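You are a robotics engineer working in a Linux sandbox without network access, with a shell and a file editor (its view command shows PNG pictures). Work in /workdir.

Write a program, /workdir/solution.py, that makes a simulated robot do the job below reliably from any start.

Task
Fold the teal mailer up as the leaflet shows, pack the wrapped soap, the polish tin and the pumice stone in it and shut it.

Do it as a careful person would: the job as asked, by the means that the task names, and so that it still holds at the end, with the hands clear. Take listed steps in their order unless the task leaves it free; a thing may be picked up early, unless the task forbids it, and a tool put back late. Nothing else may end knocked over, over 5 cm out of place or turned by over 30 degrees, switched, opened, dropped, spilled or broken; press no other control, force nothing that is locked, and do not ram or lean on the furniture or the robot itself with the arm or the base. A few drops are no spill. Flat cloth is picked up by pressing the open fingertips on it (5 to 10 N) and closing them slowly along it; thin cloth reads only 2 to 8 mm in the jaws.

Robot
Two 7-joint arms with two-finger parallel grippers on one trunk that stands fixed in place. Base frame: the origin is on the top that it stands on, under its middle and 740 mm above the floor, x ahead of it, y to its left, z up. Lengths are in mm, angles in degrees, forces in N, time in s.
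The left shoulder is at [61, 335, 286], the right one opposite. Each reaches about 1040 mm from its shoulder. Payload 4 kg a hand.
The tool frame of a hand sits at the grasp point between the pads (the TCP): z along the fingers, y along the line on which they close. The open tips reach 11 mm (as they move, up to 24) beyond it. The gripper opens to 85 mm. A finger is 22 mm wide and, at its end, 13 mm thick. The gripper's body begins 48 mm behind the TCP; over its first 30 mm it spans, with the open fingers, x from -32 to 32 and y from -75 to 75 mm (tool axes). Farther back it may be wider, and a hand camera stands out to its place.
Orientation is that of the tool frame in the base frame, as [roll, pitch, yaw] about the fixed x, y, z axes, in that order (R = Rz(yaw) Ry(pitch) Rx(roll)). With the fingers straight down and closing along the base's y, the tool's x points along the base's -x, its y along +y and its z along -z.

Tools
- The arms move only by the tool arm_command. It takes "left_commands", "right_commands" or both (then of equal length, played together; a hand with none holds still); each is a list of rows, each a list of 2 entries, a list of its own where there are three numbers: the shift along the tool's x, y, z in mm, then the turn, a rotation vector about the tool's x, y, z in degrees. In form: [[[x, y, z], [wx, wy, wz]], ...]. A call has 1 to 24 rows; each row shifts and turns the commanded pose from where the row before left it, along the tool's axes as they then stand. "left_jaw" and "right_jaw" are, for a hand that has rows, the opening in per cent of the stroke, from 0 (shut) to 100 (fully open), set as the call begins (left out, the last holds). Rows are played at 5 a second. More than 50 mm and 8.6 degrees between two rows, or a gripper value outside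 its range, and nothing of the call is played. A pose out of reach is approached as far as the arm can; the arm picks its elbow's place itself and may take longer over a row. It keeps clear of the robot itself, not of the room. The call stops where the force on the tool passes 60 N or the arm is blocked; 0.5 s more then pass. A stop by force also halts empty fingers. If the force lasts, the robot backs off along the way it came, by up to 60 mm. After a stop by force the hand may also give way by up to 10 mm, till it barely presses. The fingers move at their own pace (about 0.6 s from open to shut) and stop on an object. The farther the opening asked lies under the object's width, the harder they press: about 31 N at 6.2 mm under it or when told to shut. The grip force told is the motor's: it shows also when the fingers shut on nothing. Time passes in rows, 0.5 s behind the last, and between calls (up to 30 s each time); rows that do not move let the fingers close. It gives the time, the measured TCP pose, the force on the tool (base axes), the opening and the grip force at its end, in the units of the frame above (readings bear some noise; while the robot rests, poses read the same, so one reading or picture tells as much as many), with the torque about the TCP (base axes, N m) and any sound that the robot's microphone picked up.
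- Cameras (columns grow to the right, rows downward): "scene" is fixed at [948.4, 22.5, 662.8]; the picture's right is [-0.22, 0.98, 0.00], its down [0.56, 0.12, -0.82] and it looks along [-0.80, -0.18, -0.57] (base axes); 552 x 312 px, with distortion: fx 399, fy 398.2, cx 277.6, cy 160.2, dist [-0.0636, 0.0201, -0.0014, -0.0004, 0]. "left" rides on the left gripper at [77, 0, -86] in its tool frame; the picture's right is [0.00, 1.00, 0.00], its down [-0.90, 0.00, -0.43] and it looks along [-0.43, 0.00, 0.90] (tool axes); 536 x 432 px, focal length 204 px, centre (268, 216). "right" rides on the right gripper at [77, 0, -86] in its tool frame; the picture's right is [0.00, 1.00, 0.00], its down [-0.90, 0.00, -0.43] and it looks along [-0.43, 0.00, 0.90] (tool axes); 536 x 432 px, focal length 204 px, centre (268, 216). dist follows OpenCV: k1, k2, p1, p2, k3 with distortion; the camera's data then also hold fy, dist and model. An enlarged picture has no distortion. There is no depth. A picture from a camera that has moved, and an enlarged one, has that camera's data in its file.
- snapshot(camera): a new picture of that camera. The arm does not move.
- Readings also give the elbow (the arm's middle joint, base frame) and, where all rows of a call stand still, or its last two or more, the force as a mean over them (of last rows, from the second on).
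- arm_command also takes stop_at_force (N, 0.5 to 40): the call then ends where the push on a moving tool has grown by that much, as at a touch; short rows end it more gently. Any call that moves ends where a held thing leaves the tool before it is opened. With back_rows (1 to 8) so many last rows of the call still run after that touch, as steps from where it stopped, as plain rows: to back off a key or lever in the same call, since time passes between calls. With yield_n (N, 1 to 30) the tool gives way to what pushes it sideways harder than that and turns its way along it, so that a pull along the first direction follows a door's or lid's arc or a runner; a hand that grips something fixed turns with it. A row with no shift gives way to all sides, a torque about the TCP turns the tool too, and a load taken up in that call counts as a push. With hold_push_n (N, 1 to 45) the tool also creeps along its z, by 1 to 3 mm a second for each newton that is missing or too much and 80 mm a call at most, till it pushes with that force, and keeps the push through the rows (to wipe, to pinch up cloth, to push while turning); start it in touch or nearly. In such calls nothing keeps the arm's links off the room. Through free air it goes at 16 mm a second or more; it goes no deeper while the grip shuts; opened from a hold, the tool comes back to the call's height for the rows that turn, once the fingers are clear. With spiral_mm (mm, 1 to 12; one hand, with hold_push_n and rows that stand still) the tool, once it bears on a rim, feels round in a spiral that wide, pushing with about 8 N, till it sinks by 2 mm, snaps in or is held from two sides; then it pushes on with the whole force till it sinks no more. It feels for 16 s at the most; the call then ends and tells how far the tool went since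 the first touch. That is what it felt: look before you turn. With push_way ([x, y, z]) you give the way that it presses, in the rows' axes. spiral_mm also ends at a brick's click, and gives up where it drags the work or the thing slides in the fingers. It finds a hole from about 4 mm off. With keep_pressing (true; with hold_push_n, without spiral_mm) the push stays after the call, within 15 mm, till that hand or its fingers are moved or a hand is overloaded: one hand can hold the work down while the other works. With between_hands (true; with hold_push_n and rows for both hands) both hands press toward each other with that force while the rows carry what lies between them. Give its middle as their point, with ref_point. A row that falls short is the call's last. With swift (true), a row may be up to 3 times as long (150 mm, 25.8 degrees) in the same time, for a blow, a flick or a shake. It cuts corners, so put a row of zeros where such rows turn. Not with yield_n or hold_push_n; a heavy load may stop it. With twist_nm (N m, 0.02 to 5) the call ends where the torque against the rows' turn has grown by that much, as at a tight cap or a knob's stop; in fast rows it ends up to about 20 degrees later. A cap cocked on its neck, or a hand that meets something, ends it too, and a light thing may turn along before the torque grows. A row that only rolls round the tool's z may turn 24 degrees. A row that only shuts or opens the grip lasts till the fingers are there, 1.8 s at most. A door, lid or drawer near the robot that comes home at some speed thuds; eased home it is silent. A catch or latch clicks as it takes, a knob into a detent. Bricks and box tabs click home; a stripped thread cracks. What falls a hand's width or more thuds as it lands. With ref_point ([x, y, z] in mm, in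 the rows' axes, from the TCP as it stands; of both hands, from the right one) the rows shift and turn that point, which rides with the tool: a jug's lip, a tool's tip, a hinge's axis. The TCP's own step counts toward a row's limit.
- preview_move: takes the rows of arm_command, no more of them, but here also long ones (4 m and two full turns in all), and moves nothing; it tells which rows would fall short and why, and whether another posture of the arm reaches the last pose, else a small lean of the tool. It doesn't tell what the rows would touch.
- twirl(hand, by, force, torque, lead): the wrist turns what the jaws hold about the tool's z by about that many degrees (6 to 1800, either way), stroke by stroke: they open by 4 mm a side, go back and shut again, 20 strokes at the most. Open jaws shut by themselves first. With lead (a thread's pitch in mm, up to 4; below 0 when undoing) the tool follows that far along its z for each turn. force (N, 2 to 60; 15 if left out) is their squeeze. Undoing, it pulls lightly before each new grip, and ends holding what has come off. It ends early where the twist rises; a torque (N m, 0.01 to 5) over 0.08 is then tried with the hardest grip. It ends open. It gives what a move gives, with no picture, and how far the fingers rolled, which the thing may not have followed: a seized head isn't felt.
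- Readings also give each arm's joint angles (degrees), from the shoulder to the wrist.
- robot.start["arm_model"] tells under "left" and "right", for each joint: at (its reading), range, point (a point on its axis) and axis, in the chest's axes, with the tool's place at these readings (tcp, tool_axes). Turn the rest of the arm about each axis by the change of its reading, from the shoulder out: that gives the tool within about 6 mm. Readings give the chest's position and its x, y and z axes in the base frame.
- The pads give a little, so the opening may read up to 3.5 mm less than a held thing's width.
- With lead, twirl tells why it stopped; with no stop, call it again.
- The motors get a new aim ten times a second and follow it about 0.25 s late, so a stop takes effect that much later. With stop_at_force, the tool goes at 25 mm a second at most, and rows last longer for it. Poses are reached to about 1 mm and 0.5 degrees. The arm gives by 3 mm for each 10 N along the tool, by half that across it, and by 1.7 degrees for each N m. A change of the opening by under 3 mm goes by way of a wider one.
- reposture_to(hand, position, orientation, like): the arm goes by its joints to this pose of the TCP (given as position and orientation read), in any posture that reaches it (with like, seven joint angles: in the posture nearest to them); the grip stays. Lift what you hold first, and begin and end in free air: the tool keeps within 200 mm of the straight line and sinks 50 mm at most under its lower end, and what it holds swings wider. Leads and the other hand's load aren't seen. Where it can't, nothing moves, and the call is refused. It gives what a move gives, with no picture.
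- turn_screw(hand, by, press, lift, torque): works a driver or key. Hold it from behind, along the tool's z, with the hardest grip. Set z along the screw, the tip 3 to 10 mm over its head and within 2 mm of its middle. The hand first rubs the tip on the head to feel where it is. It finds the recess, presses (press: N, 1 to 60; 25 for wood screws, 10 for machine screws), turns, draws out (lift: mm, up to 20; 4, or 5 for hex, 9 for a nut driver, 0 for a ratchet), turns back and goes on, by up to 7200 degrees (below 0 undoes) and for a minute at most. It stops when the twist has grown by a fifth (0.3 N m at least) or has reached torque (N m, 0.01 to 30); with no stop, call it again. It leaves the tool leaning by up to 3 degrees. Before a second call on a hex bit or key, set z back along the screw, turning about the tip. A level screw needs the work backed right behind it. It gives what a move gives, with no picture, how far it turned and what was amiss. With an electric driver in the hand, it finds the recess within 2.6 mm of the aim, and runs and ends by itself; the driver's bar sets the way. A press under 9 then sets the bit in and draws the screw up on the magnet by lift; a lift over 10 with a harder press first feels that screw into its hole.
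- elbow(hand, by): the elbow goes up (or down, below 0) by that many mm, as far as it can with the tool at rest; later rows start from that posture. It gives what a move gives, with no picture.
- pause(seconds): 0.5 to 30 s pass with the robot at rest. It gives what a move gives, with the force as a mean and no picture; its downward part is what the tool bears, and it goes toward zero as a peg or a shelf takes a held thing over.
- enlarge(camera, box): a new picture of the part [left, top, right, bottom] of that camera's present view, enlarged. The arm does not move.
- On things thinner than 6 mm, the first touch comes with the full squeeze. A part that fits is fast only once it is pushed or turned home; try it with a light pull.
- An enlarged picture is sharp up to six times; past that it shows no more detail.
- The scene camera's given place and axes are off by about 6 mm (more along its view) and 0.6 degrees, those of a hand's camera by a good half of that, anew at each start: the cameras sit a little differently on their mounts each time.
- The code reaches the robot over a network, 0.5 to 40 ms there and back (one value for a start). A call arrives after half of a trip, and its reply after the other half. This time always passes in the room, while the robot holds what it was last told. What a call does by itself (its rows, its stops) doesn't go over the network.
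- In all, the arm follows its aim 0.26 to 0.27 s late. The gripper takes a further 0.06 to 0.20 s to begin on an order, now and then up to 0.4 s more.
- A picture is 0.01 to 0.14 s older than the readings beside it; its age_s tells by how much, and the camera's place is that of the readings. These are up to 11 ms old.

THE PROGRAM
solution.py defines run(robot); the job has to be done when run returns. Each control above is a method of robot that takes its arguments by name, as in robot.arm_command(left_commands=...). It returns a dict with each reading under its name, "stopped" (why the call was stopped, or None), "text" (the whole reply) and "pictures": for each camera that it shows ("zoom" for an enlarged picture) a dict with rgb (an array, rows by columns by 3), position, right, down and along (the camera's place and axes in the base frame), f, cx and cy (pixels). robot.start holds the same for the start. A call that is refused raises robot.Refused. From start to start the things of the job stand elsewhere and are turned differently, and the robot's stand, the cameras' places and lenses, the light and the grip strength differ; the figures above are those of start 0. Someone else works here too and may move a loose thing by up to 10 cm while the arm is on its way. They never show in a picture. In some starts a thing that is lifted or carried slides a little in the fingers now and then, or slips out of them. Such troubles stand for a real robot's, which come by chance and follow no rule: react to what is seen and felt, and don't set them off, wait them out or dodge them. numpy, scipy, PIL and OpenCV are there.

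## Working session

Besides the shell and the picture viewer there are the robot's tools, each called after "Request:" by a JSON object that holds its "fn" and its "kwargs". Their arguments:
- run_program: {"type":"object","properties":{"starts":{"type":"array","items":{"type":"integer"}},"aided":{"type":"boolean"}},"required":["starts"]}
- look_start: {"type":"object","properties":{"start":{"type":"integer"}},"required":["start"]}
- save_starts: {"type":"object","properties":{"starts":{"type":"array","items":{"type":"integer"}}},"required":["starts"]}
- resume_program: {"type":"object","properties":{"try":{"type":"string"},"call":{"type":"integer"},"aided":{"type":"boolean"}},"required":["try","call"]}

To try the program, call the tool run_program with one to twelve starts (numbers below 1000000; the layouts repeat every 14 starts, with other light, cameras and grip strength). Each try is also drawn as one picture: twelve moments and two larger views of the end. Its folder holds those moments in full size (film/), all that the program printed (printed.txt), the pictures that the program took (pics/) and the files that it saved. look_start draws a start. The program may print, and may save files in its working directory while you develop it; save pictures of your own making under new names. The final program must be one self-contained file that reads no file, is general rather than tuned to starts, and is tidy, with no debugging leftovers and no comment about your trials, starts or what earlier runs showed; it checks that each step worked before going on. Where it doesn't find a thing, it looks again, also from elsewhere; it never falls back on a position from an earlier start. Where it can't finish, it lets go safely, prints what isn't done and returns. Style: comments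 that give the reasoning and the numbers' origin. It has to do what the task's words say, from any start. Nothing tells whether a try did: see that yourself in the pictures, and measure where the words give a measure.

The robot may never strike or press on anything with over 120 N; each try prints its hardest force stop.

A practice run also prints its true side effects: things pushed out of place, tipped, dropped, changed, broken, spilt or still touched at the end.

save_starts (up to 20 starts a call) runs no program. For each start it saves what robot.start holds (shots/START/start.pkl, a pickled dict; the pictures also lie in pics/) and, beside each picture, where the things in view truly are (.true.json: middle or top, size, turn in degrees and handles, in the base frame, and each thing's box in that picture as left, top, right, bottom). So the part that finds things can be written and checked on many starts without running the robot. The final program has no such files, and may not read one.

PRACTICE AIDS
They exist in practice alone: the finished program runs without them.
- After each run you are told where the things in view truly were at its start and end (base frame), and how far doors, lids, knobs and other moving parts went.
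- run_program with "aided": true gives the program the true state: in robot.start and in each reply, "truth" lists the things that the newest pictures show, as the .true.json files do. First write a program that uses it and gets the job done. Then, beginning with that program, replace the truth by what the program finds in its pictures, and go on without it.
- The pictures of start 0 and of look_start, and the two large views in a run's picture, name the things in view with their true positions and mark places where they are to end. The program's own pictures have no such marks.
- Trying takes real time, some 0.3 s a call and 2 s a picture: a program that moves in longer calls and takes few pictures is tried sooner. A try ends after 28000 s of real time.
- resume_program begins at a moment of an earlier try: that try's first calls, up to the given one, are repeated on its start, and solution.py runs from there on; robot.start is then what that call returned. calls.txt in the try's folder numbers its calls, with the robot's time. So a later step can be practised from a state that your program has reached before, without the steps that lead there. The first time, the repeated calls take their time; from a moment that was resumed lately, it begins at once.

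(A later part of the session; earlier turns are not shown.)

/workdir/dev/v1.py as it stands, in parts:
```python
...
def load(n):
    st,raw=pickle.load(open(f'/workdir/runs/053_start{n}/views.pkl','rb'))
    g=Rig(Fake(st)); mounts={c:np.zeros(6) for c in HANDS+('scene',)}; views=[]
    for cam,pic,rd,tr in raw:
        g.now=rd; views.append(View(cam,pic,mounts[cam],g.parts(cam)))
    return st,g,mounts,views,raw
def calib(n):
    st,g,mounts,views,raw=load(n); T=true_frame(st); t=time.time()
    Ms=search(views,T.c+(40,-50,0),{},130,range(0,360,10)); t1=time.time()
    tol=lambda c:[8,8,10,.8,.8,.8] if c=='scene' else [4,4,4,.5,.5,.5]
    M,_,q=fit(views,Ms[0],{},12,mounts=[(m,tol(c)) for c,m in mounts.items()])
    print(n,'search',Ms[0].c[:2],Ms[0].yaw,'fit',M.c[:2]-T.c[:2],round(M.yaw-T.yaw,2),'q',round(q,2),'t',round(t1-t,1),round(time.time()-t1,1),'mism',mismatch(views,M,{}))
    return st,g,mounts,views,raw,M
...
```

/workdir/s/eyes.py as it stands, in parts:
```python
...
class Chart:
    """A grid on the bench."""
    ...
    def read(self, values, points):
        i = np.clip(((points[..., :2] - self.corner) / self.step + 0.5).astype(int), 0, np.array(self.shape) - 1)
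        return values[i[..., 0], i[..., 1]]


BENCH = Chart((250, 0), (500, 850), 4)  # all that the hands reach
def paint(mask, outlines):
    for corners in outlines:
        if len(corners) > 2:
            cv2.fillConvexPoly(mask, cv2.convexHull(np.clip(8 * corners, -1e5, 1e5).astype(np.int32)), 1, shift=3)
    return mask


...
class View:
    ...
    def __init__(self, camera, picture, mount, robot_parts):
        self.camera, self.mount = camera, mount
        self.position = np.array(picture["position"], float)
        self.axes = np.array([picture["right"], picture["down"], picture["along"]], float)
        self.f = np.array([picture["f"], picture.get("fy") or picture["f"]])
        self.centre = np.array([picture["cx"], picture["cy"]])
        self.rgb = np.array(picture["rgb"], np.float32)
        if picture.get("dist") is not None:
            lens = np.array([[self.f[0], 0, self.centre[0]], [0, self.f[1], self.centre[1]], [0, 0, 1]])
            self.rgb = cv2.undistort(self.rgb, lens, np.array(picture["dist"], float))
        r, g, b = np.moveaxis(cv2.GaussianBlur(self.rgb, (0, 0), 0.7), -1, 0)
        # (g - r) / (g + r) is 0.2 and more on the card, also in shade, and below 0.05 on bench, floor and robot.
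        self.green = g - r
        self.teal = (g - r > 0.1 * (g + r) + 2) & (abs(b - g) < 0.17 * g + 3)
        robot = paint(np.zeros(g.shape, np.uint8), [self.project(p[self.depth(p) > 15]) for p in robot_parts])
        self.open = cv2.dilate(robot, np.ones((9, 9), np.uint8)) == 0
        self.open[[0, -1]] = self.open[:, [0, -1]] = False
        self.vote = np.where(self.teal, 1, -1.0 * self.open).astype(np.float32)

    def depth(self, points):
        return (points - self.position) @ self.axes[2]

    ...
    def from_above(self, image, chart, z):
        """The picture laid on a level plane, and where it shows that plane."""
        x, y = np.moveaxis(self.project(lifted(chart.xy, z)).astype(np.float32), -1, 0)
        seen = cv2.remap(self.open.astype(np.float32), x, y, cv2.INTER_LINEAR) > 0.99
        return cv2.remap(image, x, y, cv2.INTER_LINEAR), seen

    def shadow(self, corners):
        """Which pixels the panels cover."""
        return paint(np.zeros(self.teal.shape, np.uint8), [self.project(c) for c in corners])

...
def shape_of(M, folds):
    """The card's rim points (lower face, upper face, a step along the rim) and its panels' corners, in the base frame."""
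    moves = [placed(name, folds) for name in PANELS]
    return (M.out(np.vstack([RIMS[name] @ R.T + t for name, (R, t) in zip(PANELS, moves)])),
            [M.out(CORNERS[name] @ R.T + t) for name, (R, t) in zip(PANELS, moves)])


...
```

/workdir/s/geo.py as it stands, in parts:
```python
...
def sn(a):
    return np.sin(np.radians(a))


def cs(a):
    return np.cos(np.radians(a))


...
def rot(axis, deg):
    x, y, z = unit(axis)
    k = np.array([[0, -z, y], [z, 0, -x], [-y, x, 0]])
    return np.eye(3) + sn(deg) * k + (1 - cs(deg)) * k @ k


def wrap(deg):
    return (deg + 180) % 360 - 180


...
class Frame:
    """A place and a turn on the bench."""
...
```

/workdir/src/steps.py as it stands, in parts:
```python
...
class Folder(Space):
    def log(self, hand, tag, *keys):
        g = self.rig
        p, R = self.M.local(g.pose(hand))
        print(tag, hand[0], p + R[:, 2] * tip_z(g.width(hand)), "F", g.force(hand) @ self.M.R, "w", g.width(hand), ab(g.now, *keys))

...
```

```bash
cd /workdir; python3 - <<'E'
s=open('/workdir/s/eyes.py').read()
s=s.replace('''        robot = paint(''','''        self.tint = np.dstack([np.log((r + 8) / (g + 8)), np.log((b + 8) / (g + 8))])
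        robot = paint(''')
s+='''

def bench_tint(views, M):
    """The colour that one camera gives the bench: the commonest one round the flat blank."""
    colours = []
    for view in views:
        beside = ndimage.distance_transform_edt(view.shadow(shape_of(M, {})[1]) == 0) * view.depth(M.c) / view.f[0]
        colours.append(view.tint[(beside > 10) & (beside < 50) & view.open & ~view.teal])
    colours = np.vstack(colours)
    tint = np.median(colours, 0)
    for _ in range(3):
        tint = np.median(colours[np.linalg.norm(colours - tint, axis=1) < 0.08], 0)
    return tint


def ramp(values, zero, one):
    return np.clip((values - zero) / (one - zero), 0, 1)


def blend(views, images, chart, z):
    """The mean of images on a level plane, and where any of them shows it."""
    laid = [view.from_above(image.astype(np.float32), chart, z) for view, image in zip(views, images)]
    count = sum(seen.astype(np.float32) for _, seen in laid)
    return sum(image * seen for image, seen in laid) / np.maximum(count, 1), count > 0


def bench_layout(views, tints, M):
    """The bench's near edge (outward normal, distance), and the cells of BENCH where other things stand."""
    foreign = [ramp(np.linalg.norm(view.tint - tints[view.camera], axis=2), 0.04, 0.12) for view in views]
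    foreign, seen = blend(views, foreign, BENCH, 0)
    blank = paint(np.zeros(BENCH.shape, np.uint8), [(c[:, :2] - BENCH.corner)[:, ::-1] / BENCH.step for c in shape_of(M, {})[1]])
    seen &= ~ndimage.binary_dilation(blank, iterations=2)
    near = seen & (np.linalg.norm(BENCH.xy - M.c[:2], axis=2) < 500)
    lines = []
    for angle in np.arange(0, 360, 0.5):  # the line that has the most foreign colour and the least bench beyond it
        normal = np.array([cs(angle), sn(angle)])
        ahead = np.clip((BENCH.xy[near] - M.c[:2]) @ normal, 0, None).astype(int)
        beyond = np.cumsum(np.bincount(ahead, foreign[near] - 0.6, 500)[::-1])[::-1][30:]
        lines.append((beyond.max(), normal, M.c[:2] @ normal + 30 + beyond.argmax()))
    _, normal, distance = max(lines, key=lambda line: line[0])
    return normal, distance, seen & (foreign > 0.7) & (BENCH.xy @ normal < distance - 10)


# length, width, and the height at which the thing's colour gives its middle from any side; all are 18 mm tall
THINGS = {"wrapped soap": (88, 50, 12), "polish tin": (54, 54, 18), "pumice stone": (80, 36, 12)}


def likeness(view, name, bench):
    """How much each pixel looks like a thing: cream, blue, or speckled grey."""
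    red, blue = np.moveaxis(view.tint - bench, -1, 0)
    if name == "wrapped soap":
        return ramp(blue, -0.06, -0.14) * ramp(red + 0.2 * blue, 0.08, 0.03) * ~view.teal
    if name == "polish tin":
        return ramp(blue, 0.22, 0.34) * ramp(red, -0.1, -0.2)
    light = cv2.GaussianBlur(np.log(view.rgb.sum(2) + 30), (0, 0), 0.6)
    speckle = cv2.medianBlur(abs(light - cv2.medianBlur(light, 5)), 5)
    return ramp(speckle, 0.006, 0.018) * ramp(np.hypot(red, blue), 0.16, 0.1)


def footprint(name, xy):
    """Distance from a thing's outline, for points in its own frame; below 0 inside."""
    length, width, _ = THINGS[name]
    if length == width:
        return np.linalg.norm(xy[..., :2], axis=-1) - width / 2
    over = abs(xy[..., :2]) - (length / 2, width / 2)
    return np.linalg.norm(np.maximum(over, 0), axis=-1) + np.minimum(over.max(-1), 0)


def find(views, tints, name, chart, above=0):
    """Where a thing's shape is most filled with its look and least surrounded by it. Gives place and score (1 at best)."""
    looks = [likeness(view, name, tints[view.camera]) for view in views]
    turns = np.arange(0, 180, 10) if THINGS[name][0] > THINGS[name][1] else np.zeros(1)
    for _ in range(2):
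        like, seen = blend(views, looks, chart, THINGS[name][2] + above)
        window, best = Chart((0, 0), 64, chart.step), (-np.inf,)
        for yaw in turns:
            beside = footprint(name, window.xy @ rot(Z, yaw)[:2, :2]) / chart.step
            score = 0
            for sign, part in ((1, ramp(beside, 0.5, -0.5)), (-1, ramp(beside, -0.5, 0.5) * (beside < 14 / chart.step))):
                total, shown = (cv2.filter2D(np.float32(a), -1, part / part.sum(), borderType=cv2.BORDER_CONSTANT) for a in (like, seen))
                score = score + sign * total / np.maximum(shown, 0.5)
            best = max(best, (score.max(), *chart.xy.reshape(-1, 2)[score.argmax()], yaw))
        chart, turns = Chart(best[1:3], 76, 1), best[3] + (np.arange(-8, 8.1, 1) if len(turns) > 1 else turns)
    return Frame(*best[1:]), best[0]
'''
open('/workdir/s/eyes.py','w').write(s)
E
sed -i 's/\[8,8,10,.8,.8,.8\] if c==.scene. else \[4,4,4,.5,.5,.5\]/[6,6,10,.6,.6,.6] if c=="scene" else [3.5,3.5,6,.35,.35,.35]/' dev/v1.py
cat > dev/v4.py <<'E'
__name__='x'; exec(open('/workdir/dev/v1.py').read())
ims=[]
for n in (0,2,4,11):
    st,g,mounts,views,raw,M=calib(n); t=time.time()
    tints={c:bench_tint([v for v in views if v.camera==c],M) for c in mounts}
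    normal,dist,cl=bench_layout(views,tints,M); print(tints,np.degrees(np.arctan2(normal[1],normal[0])),dist,round(time.time()-t,1))
    T={t['name']:t for t in st['truth']}
    for v in raw:
        for t in v[3] or []: T.setdefault(t['name'],t)
    F=[]
    for name in THINGS:
        t0=time.time(); P,sc=find(views,tints,name,BENCH); t=T[name]
        print('  ',name,P.c[:2]-t['centre'][:2],round(wrap(2*(P.yaw-t['yaw']))/2),round(sc,2),round(time.time()-t0,1),end=' | ')
        for v in views:
            P,sc=find([v],tints,name,Chart(t['centre'],180,4)); print(v.camera[0],(P.c[:2]-t['centre'][:2]).round(),round(wrap(2*(P.yaw-t['yaw']))/2),f'{sc:.2f}',end='; ')
        print()
        F.append(blend(views,[likeness(v,name,tints[v.camera]) for v in views],BENCH,THINGS[name][2])[0])
    rgb=np.dstack([blend(views,[v.rgb[...,k] for v in views],BENCH,0)[0] for k in range(3)])
    rgb[cl]=rgb[cl]*.6+(100,0,0); rgb[abs(BENCH.xy@normal-dist)<2.5]=(0,0,255)
    ims.append(np.hstack([rgb[::-1,::-1],255*np.dstack(F)[::-1,::-1]]))
cv2.imwrite('pics/sv.png',cv2.resize(np.clip(np.vstack(ims),0,255).astype(np.uint8),None,fx=1.5,fy=1.5)[...,::-1])
E
python3 dev/v4.py
```

```text
0 search [ 129. -168.] 50 fit [0.55 0.88] -0.4 q 0.97 t 2.2 1.0 mism 179.5507217713204
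{'left': array([ 0.07, -0.06], dtype=float32), 'right': array([ 0.09, -0.08], dtype=float32), 'scene': array([ 0.07, -0.07], dtype=float32)} -45.49999999999998 364.2103903303529 1.6
   wrapped soap [-1.  0.] 0 0.76 0.9 | l [-1. -4.] -4 0.85; l [146.  31.] -18 0.17; l [-1. -1.] 0 0.81; r [-1.  0.] 0 0.81; r [-2. -6.] 0 0.79; r [-2. -1.] 0 0.79; s [4. 1.] 0 0.65; 
   polish tin [ 2. -3.] 0 0.79 0.2 | l [ 1. -2.] 0 0.83; l [-256. -256.] 0 0.00; l [ 4. -4.] 0 0.81; r [ 2. -4.] 0 0.79; r [-256. -256.] 0 0.00; r [ 0. -3.] 0 0.83; s [154. 138.] 0 0.14; 
   pumice stone [1. 1.] -2 0.71 1.0 | l [2. 7.] -1 0.66; l [  13. -137.] -86 0.08; l [ 2. -2.] 0 0.72; r [1. 2.] -2 0.72; r [ 110. -184.] -76 0.06; r [0. 1.] 0 0.77; s [126.  90.] 81 0.42; 
2 search [ 197. -388.] 100 fit [-0.11  0.39] 0.08 q 0.97 t 1.8 0.9 mism 552.9135734276836
{'left': array([ 0.02, -0.03], dtype=float32), 'right': array([ 0.05, -0.04], dtype=float32), 'scene': array([ 0.05, -0.06], dtype=float32)} 0.0 362.8874061994129 1.7
   wrapped soap [-1. -8.] 0 0.64 0.8 | l [-2. -4.] 8 0.67; l [-256. -256.] 0 0.00; l [-2. -4.] 0 0.72; r [-256. -256.] 0 0.00; r [-256. -256.] 0 0.00; s [22. -4.] -88 0.56; 
   polish tin [ 2. -5.] 25 0.76 0.1 | l [ 4. -4.] 25 0.76; l [-256. -256.] 25 0.00; l [ 1. -5.] 25 0.80; r [-256. -256.] 25 0.00; r [-256. -256.] 25 0.00; s [-18. -34.] 25 0.01; 
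   pumice stone [ 3. -5.] 2 0.67 1.0 | l [2. 2.] 0 0.75; l [ 87. -17.] -85 0.13; l [ -8. -21.] 43 0.68; r [-123. -166.] 26 0.34; r [ 2. -6.] 2 0.72; s [10. -5.] 5 0.70; 
4 search [236. -39.] 90 fit [-0.04  0.32] 0.14 q 0.97 t 2.2 1.0 mism 278.6921526840731
{'left': array([ 0.04, -0.02], dtype=float32), 'right': array([ 0.04, -0.03], dtype=float32), 'scene': array([ 0.08, -0.06], dtype=float32)} 0.0 410.96330925972427 1.6
   wrapped soap [  0. -12.] 2 0.63 0.9 | l [ -1. -11.] 1 0.61; l [-256. -256.] 6 0.00; l [ 1. -3.] -5 0.63; r [  1. -14.] 2 0.68; r [-256. -256.] 6 0.00; r [ -2. -14.] -2 0.63; s [ 1. -8.] 2 0.61; 
   polish tin [ 3. -2.] 2 0.76 0.2 | l [ 1. -2.] 2 0.76; l [-256. -256.] 2 0.00; l [ 4. -2.] 2 0.78; r [-256. -256.] 2 0.00; r [ 5. -6.] 2 0.71; r [ 5. -5.] 2 0.50; s [-256. -256.] 2 0.00; 
   pumice stone [-182.   98.] 1 0.63 1.1 | l [1. 1.] -1 0.72; l [ 105. -114.] -1 0.03; l [-12. -28.] 89 0.56; r [ 15. -18.] -5 0.65; r [ -76. -112.] 8 0.17; r [ 97. -22.] 85 0.09; s [-181.  100.] -3 0.62; 
11 search [252.  -1.] 100 fit [-0.36  0.22] -0.49 q 0.95 t 2.5 1.1 mism 351.50307327435223
{'left': array([ 0.03, -0.02], dtype=float32), 'right': array([ 0.07, -0.04], dtype=float32), 'scene': array([ 0.04, -0.01], dtype=float32)} -1.0000000000000029 418.6154674715207 2.1
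   wrapped soap [ 0. -2.] 0 0.71 1.3 | l [-141.  242.] -24 0.35; l [-256. -256.] 64 0.00; l [ 1. -2.] -1 0.76; r [-1. -5.] -2 0.69; r [-256. -256.] 64 0.00; r [-2. -4.] -2 0.72; s [ 4. -6.] 0 0.71; 
   polish tin [ 2. -4.] -17 0.79 0.2 | l [ 1. -4.] -17 0.79; l [-256. -256.] -17 0.00; l [ 3. -4.] -17 0.82; r [ 1. -5.] -17 0.81; r [-256. -256.] -17 0.00; r [  5. -10.] -17 0.49; s [ 4. -2.] -17 0.83; 
   pumice stone [279. 244.] 29 0.69 1.0 | l [-1. -2.] 5 0.60; l [  90. -170.] -13 0.03; l [12.  0.] 38 0.51; r [ 118. -114.] 15 0.03; r [ -69. -141.] 35 0.52; r [256.  15.] -37 0.04; s [ 10. -15.] -22 0.68; 
```

View /workdir/pics/sv.png

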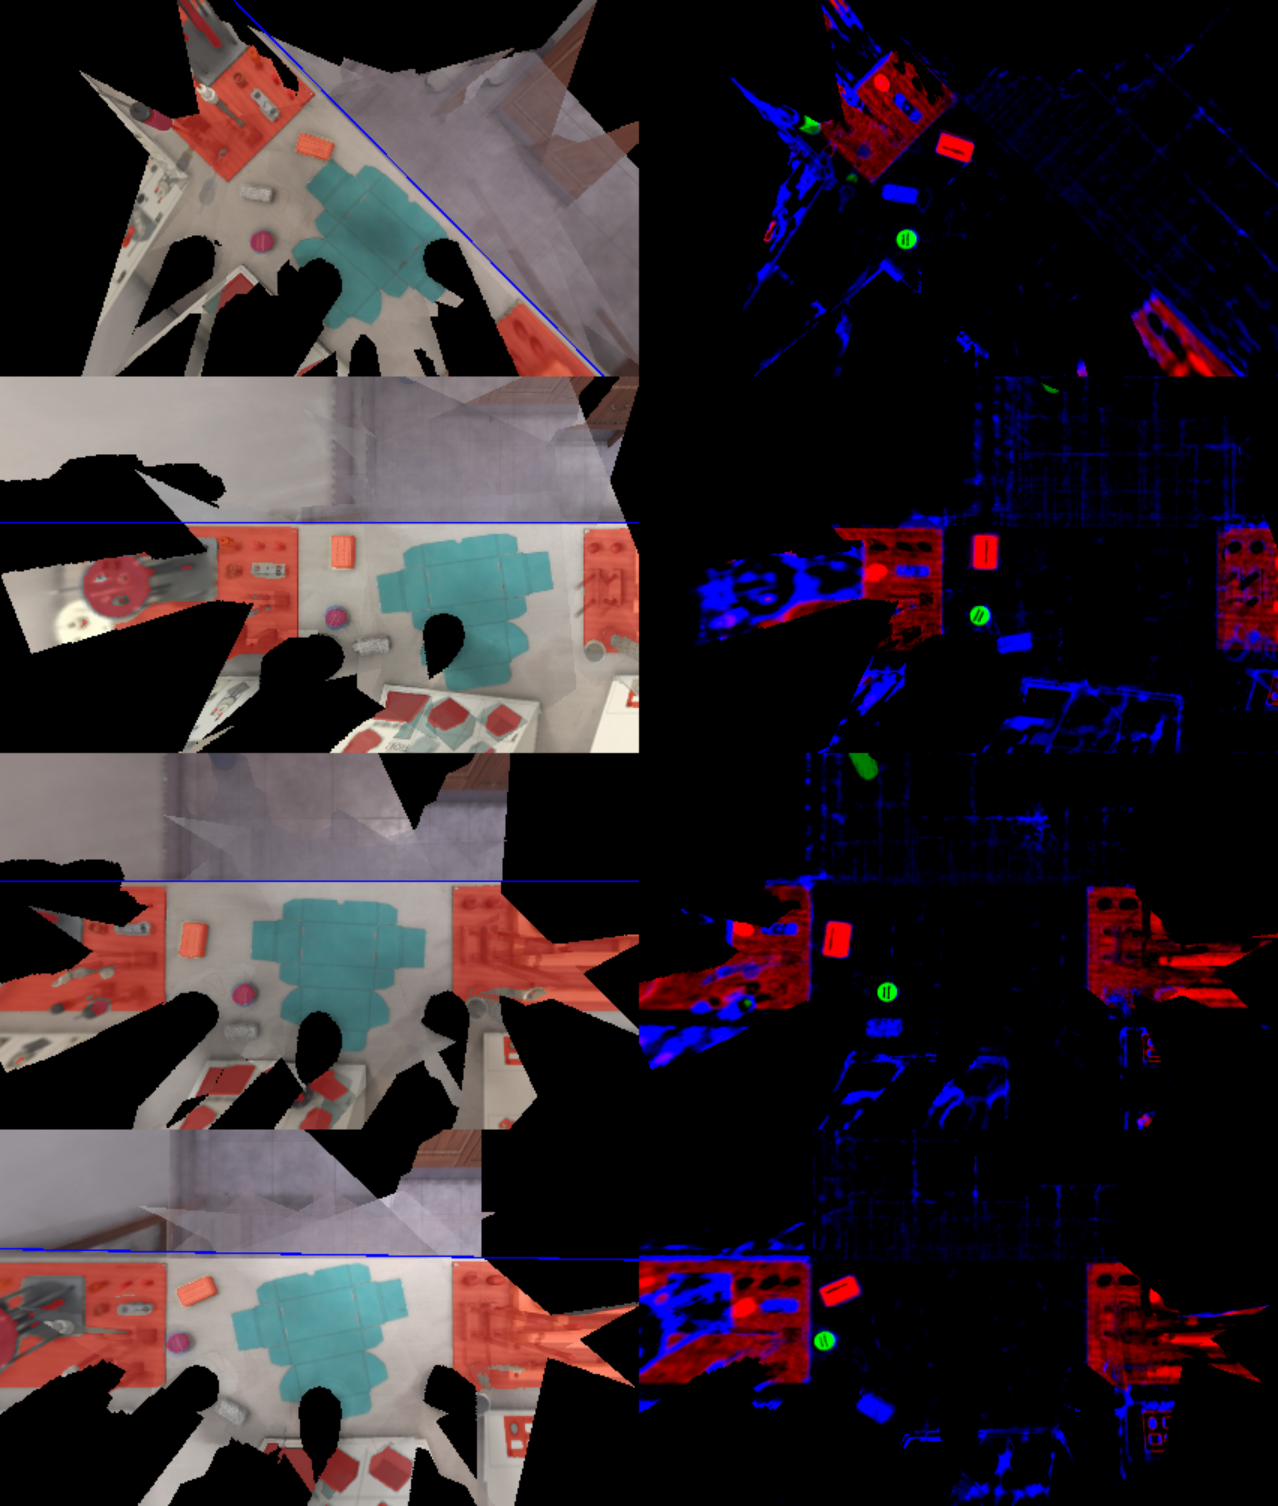

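```bash
cd /workdir; python3 - <<'E'
import pickle,numpy as np
np.set_printoptions(precision=0,suppress=True,linewidth=200)
for n in range(28):
    s=pickle.load(open(f'shots/{n}/start.pkl','rb'))
    print(n,*[np.array(s[h+k]) for h in('left','right') for k in('_position','_orientation')],s['left_joint angles'][6],s['right_joint angles'][6],s['pictures']['scene']['position'],round(s['pictures']['scene']['f']),s['pictures']['left']['f'])
E
```

```text
0 [447. 110. 328.] [180.   0. 180.] [ 499. -335.  244.] [-180.    0. -180.] 142.5 -156.0 [948.  22. 663.] 399 203.8
1 [382. 430. 316.] [180.   0. 180.] [376.  10. 237.] [-180.    0. -180.] -142.6 131.9 [-97.  17. 800.] 249 203.8
2 [541. -56. 291.] [ 180.    0. -180.] [ 441. -610.  257.] [-180.    0.  180.] 141.9 -135.6 [  536. -1158.  1014.] 399 203.8
3 [422. 342. 330.] [180.   0. 180.] [376.   0. 261.] [-180.    0. -180.] 145.0 133.0 [ 618.  -64. 1333.] 399 203.8
4 [471. 589. 280.] [ 180.    0. -180.] [374.  40. 233.] [180.   0. 180.] -135.3 130.3 [ 506. -432.  884.] 345 203.8
5 [427. 507. 322.] [180.   0. 180.] [376.  16. 308.] [ 180.    0. -180.] -145.8 132.5 [  819. -1059.  1101.] 399 203.8
6 [405. 218. 277.] [-180.    0. -180.] [ 499. -335.  245.] [-180.    0. -180.] 137.5 -155.0 [1014.  111.  692.] 399 203.8
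7 [445. 116. 232.] [-180.    0.  180.] [ 499. -335.  244.] [-180.    0. -180.] 133.2 -152.1 [ 553.   27. 1026.] 317 203.8
8 [423. 462. 259.] [180.   0. 180.] [375. -30. 279.] [ 180.    0. -180.] -144.6 135.6 [ 838. -720. 1038.] 399 203.8
9 [470. 418. 340.] [180.   0. 180.] [375.  24. 285.] [-180.    0. -180.] -158.7 132.1 [ 532. -406.  878.] 332 203.8
10 [415. 628. 318.] [ 180.    0. -180.] [373.  46. 285.] [-180.    0.  180.] -131.3 130.3 [ 590. -392.  848.] 330 203.8
11 [420. 624. 270.] [180.   0. 180.] [452.  86. 244.] [-180.    0. -180.] -134.2 134.4 [ 798. -382.  750.] 349 203.8
12 [414. 449. 293.] [180.   0. 180.] [374.  39. 260.] [-180.    0.  180.] -154.7 130.6 [ 606. -416.  834.] 337 203.8
13 [541. -55. 287.] [-180.    0. -180.] [ 482. -578.  239.] [ 180.    0. -180.] 142.6 -137.1 [ 237. -811.  848.] 309 203.8
14 [455.  64. 246.] [-180.    0.  180.] [ 499. -336.  246.] [-180.    0. -180.] 138.3 155.8 [ -162. -1676.  1600.] 399 203.8
15 [415. 470. 298.] [-180.    0. -180.] [375.  31. 278.] [-180.    0.  180.] -148.8 131.1 [-96.  22. 802.] 221 203.8
16 [372. -59. 233.] [180.   0. 180.] [ 411. -630.  277.] [ 180.    0. -180.] 127.1 -135.5 [ 219. -969.  722.] 320 203.8
17 [498. 491. 261.] [ 180.    0. -180.] [376.  -3. 318.] [180.   0. 180.] -147.1 133.8 [ 352.  215. 1096.] 300 203.8
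18 [439. 449. 241.] [180.   0. 180.] [375.  30. 292.] [180.   0. 180.] -136.1 131.4 [ 515. -612.  626.] 326 203.8
19 [476. 535. 292.] [ 180.    0. -180.] [374.  42. 324.] [180.   0. 180.] -138.8 130.7 [ 547. -343.  859.] 338 203.8
20 [425. 175. 318.] [-180.    0. -180.] [ 499. -336.  244.] [-180.    0.  180.] 144.9 131.7 [ 975. -145.  764.] 399 203.8
21 [446. 110. 301.] [180.   0. 180.] [ 498. -336.  244.] [-180.    0.  180.] 139.0 159.0 [-232. -712.  724.] 337 203.8
22 [482. 577. 247.] [ 180.    0. -180.] [458. -37. 262.] [180.   0. 180.] -138.7 139.8 [ 338. -557.  917.] 399 203.8
23 [425. 402. 316.] [180.   0. 180.] [376.   2. 282.] [ 180.    0. -180.] -121.5 133.0 [ 543. -414.  838.] 323 203.8
24 [456. 472. 291.] [-180.    0.  180.] [372.  55. 324.] [180.   0. 180.] -140.2 130.2 [ 741. -501.  598.] 356 203.8
25 [406. 478. 341.] [ 180.    0. -180.] [373.  48. 293.] [-180.    0.  180.] -144.0 130.1 [ 713. -522.  656.] 344 203.8
26 [469. 588. 246.] [180.   0. 180.] [374.  38. 340.] [180.   0. 180.] -137.3 132.5 [ 710. -396.  834.] 390 203.8
27 [543. -11. 288.] [-180.    0.  180.] [ 479. -510.  280.] [-180.    0.  180.] 139.7 -141.2 [ 345. -944.  747.] 321 203.8
```

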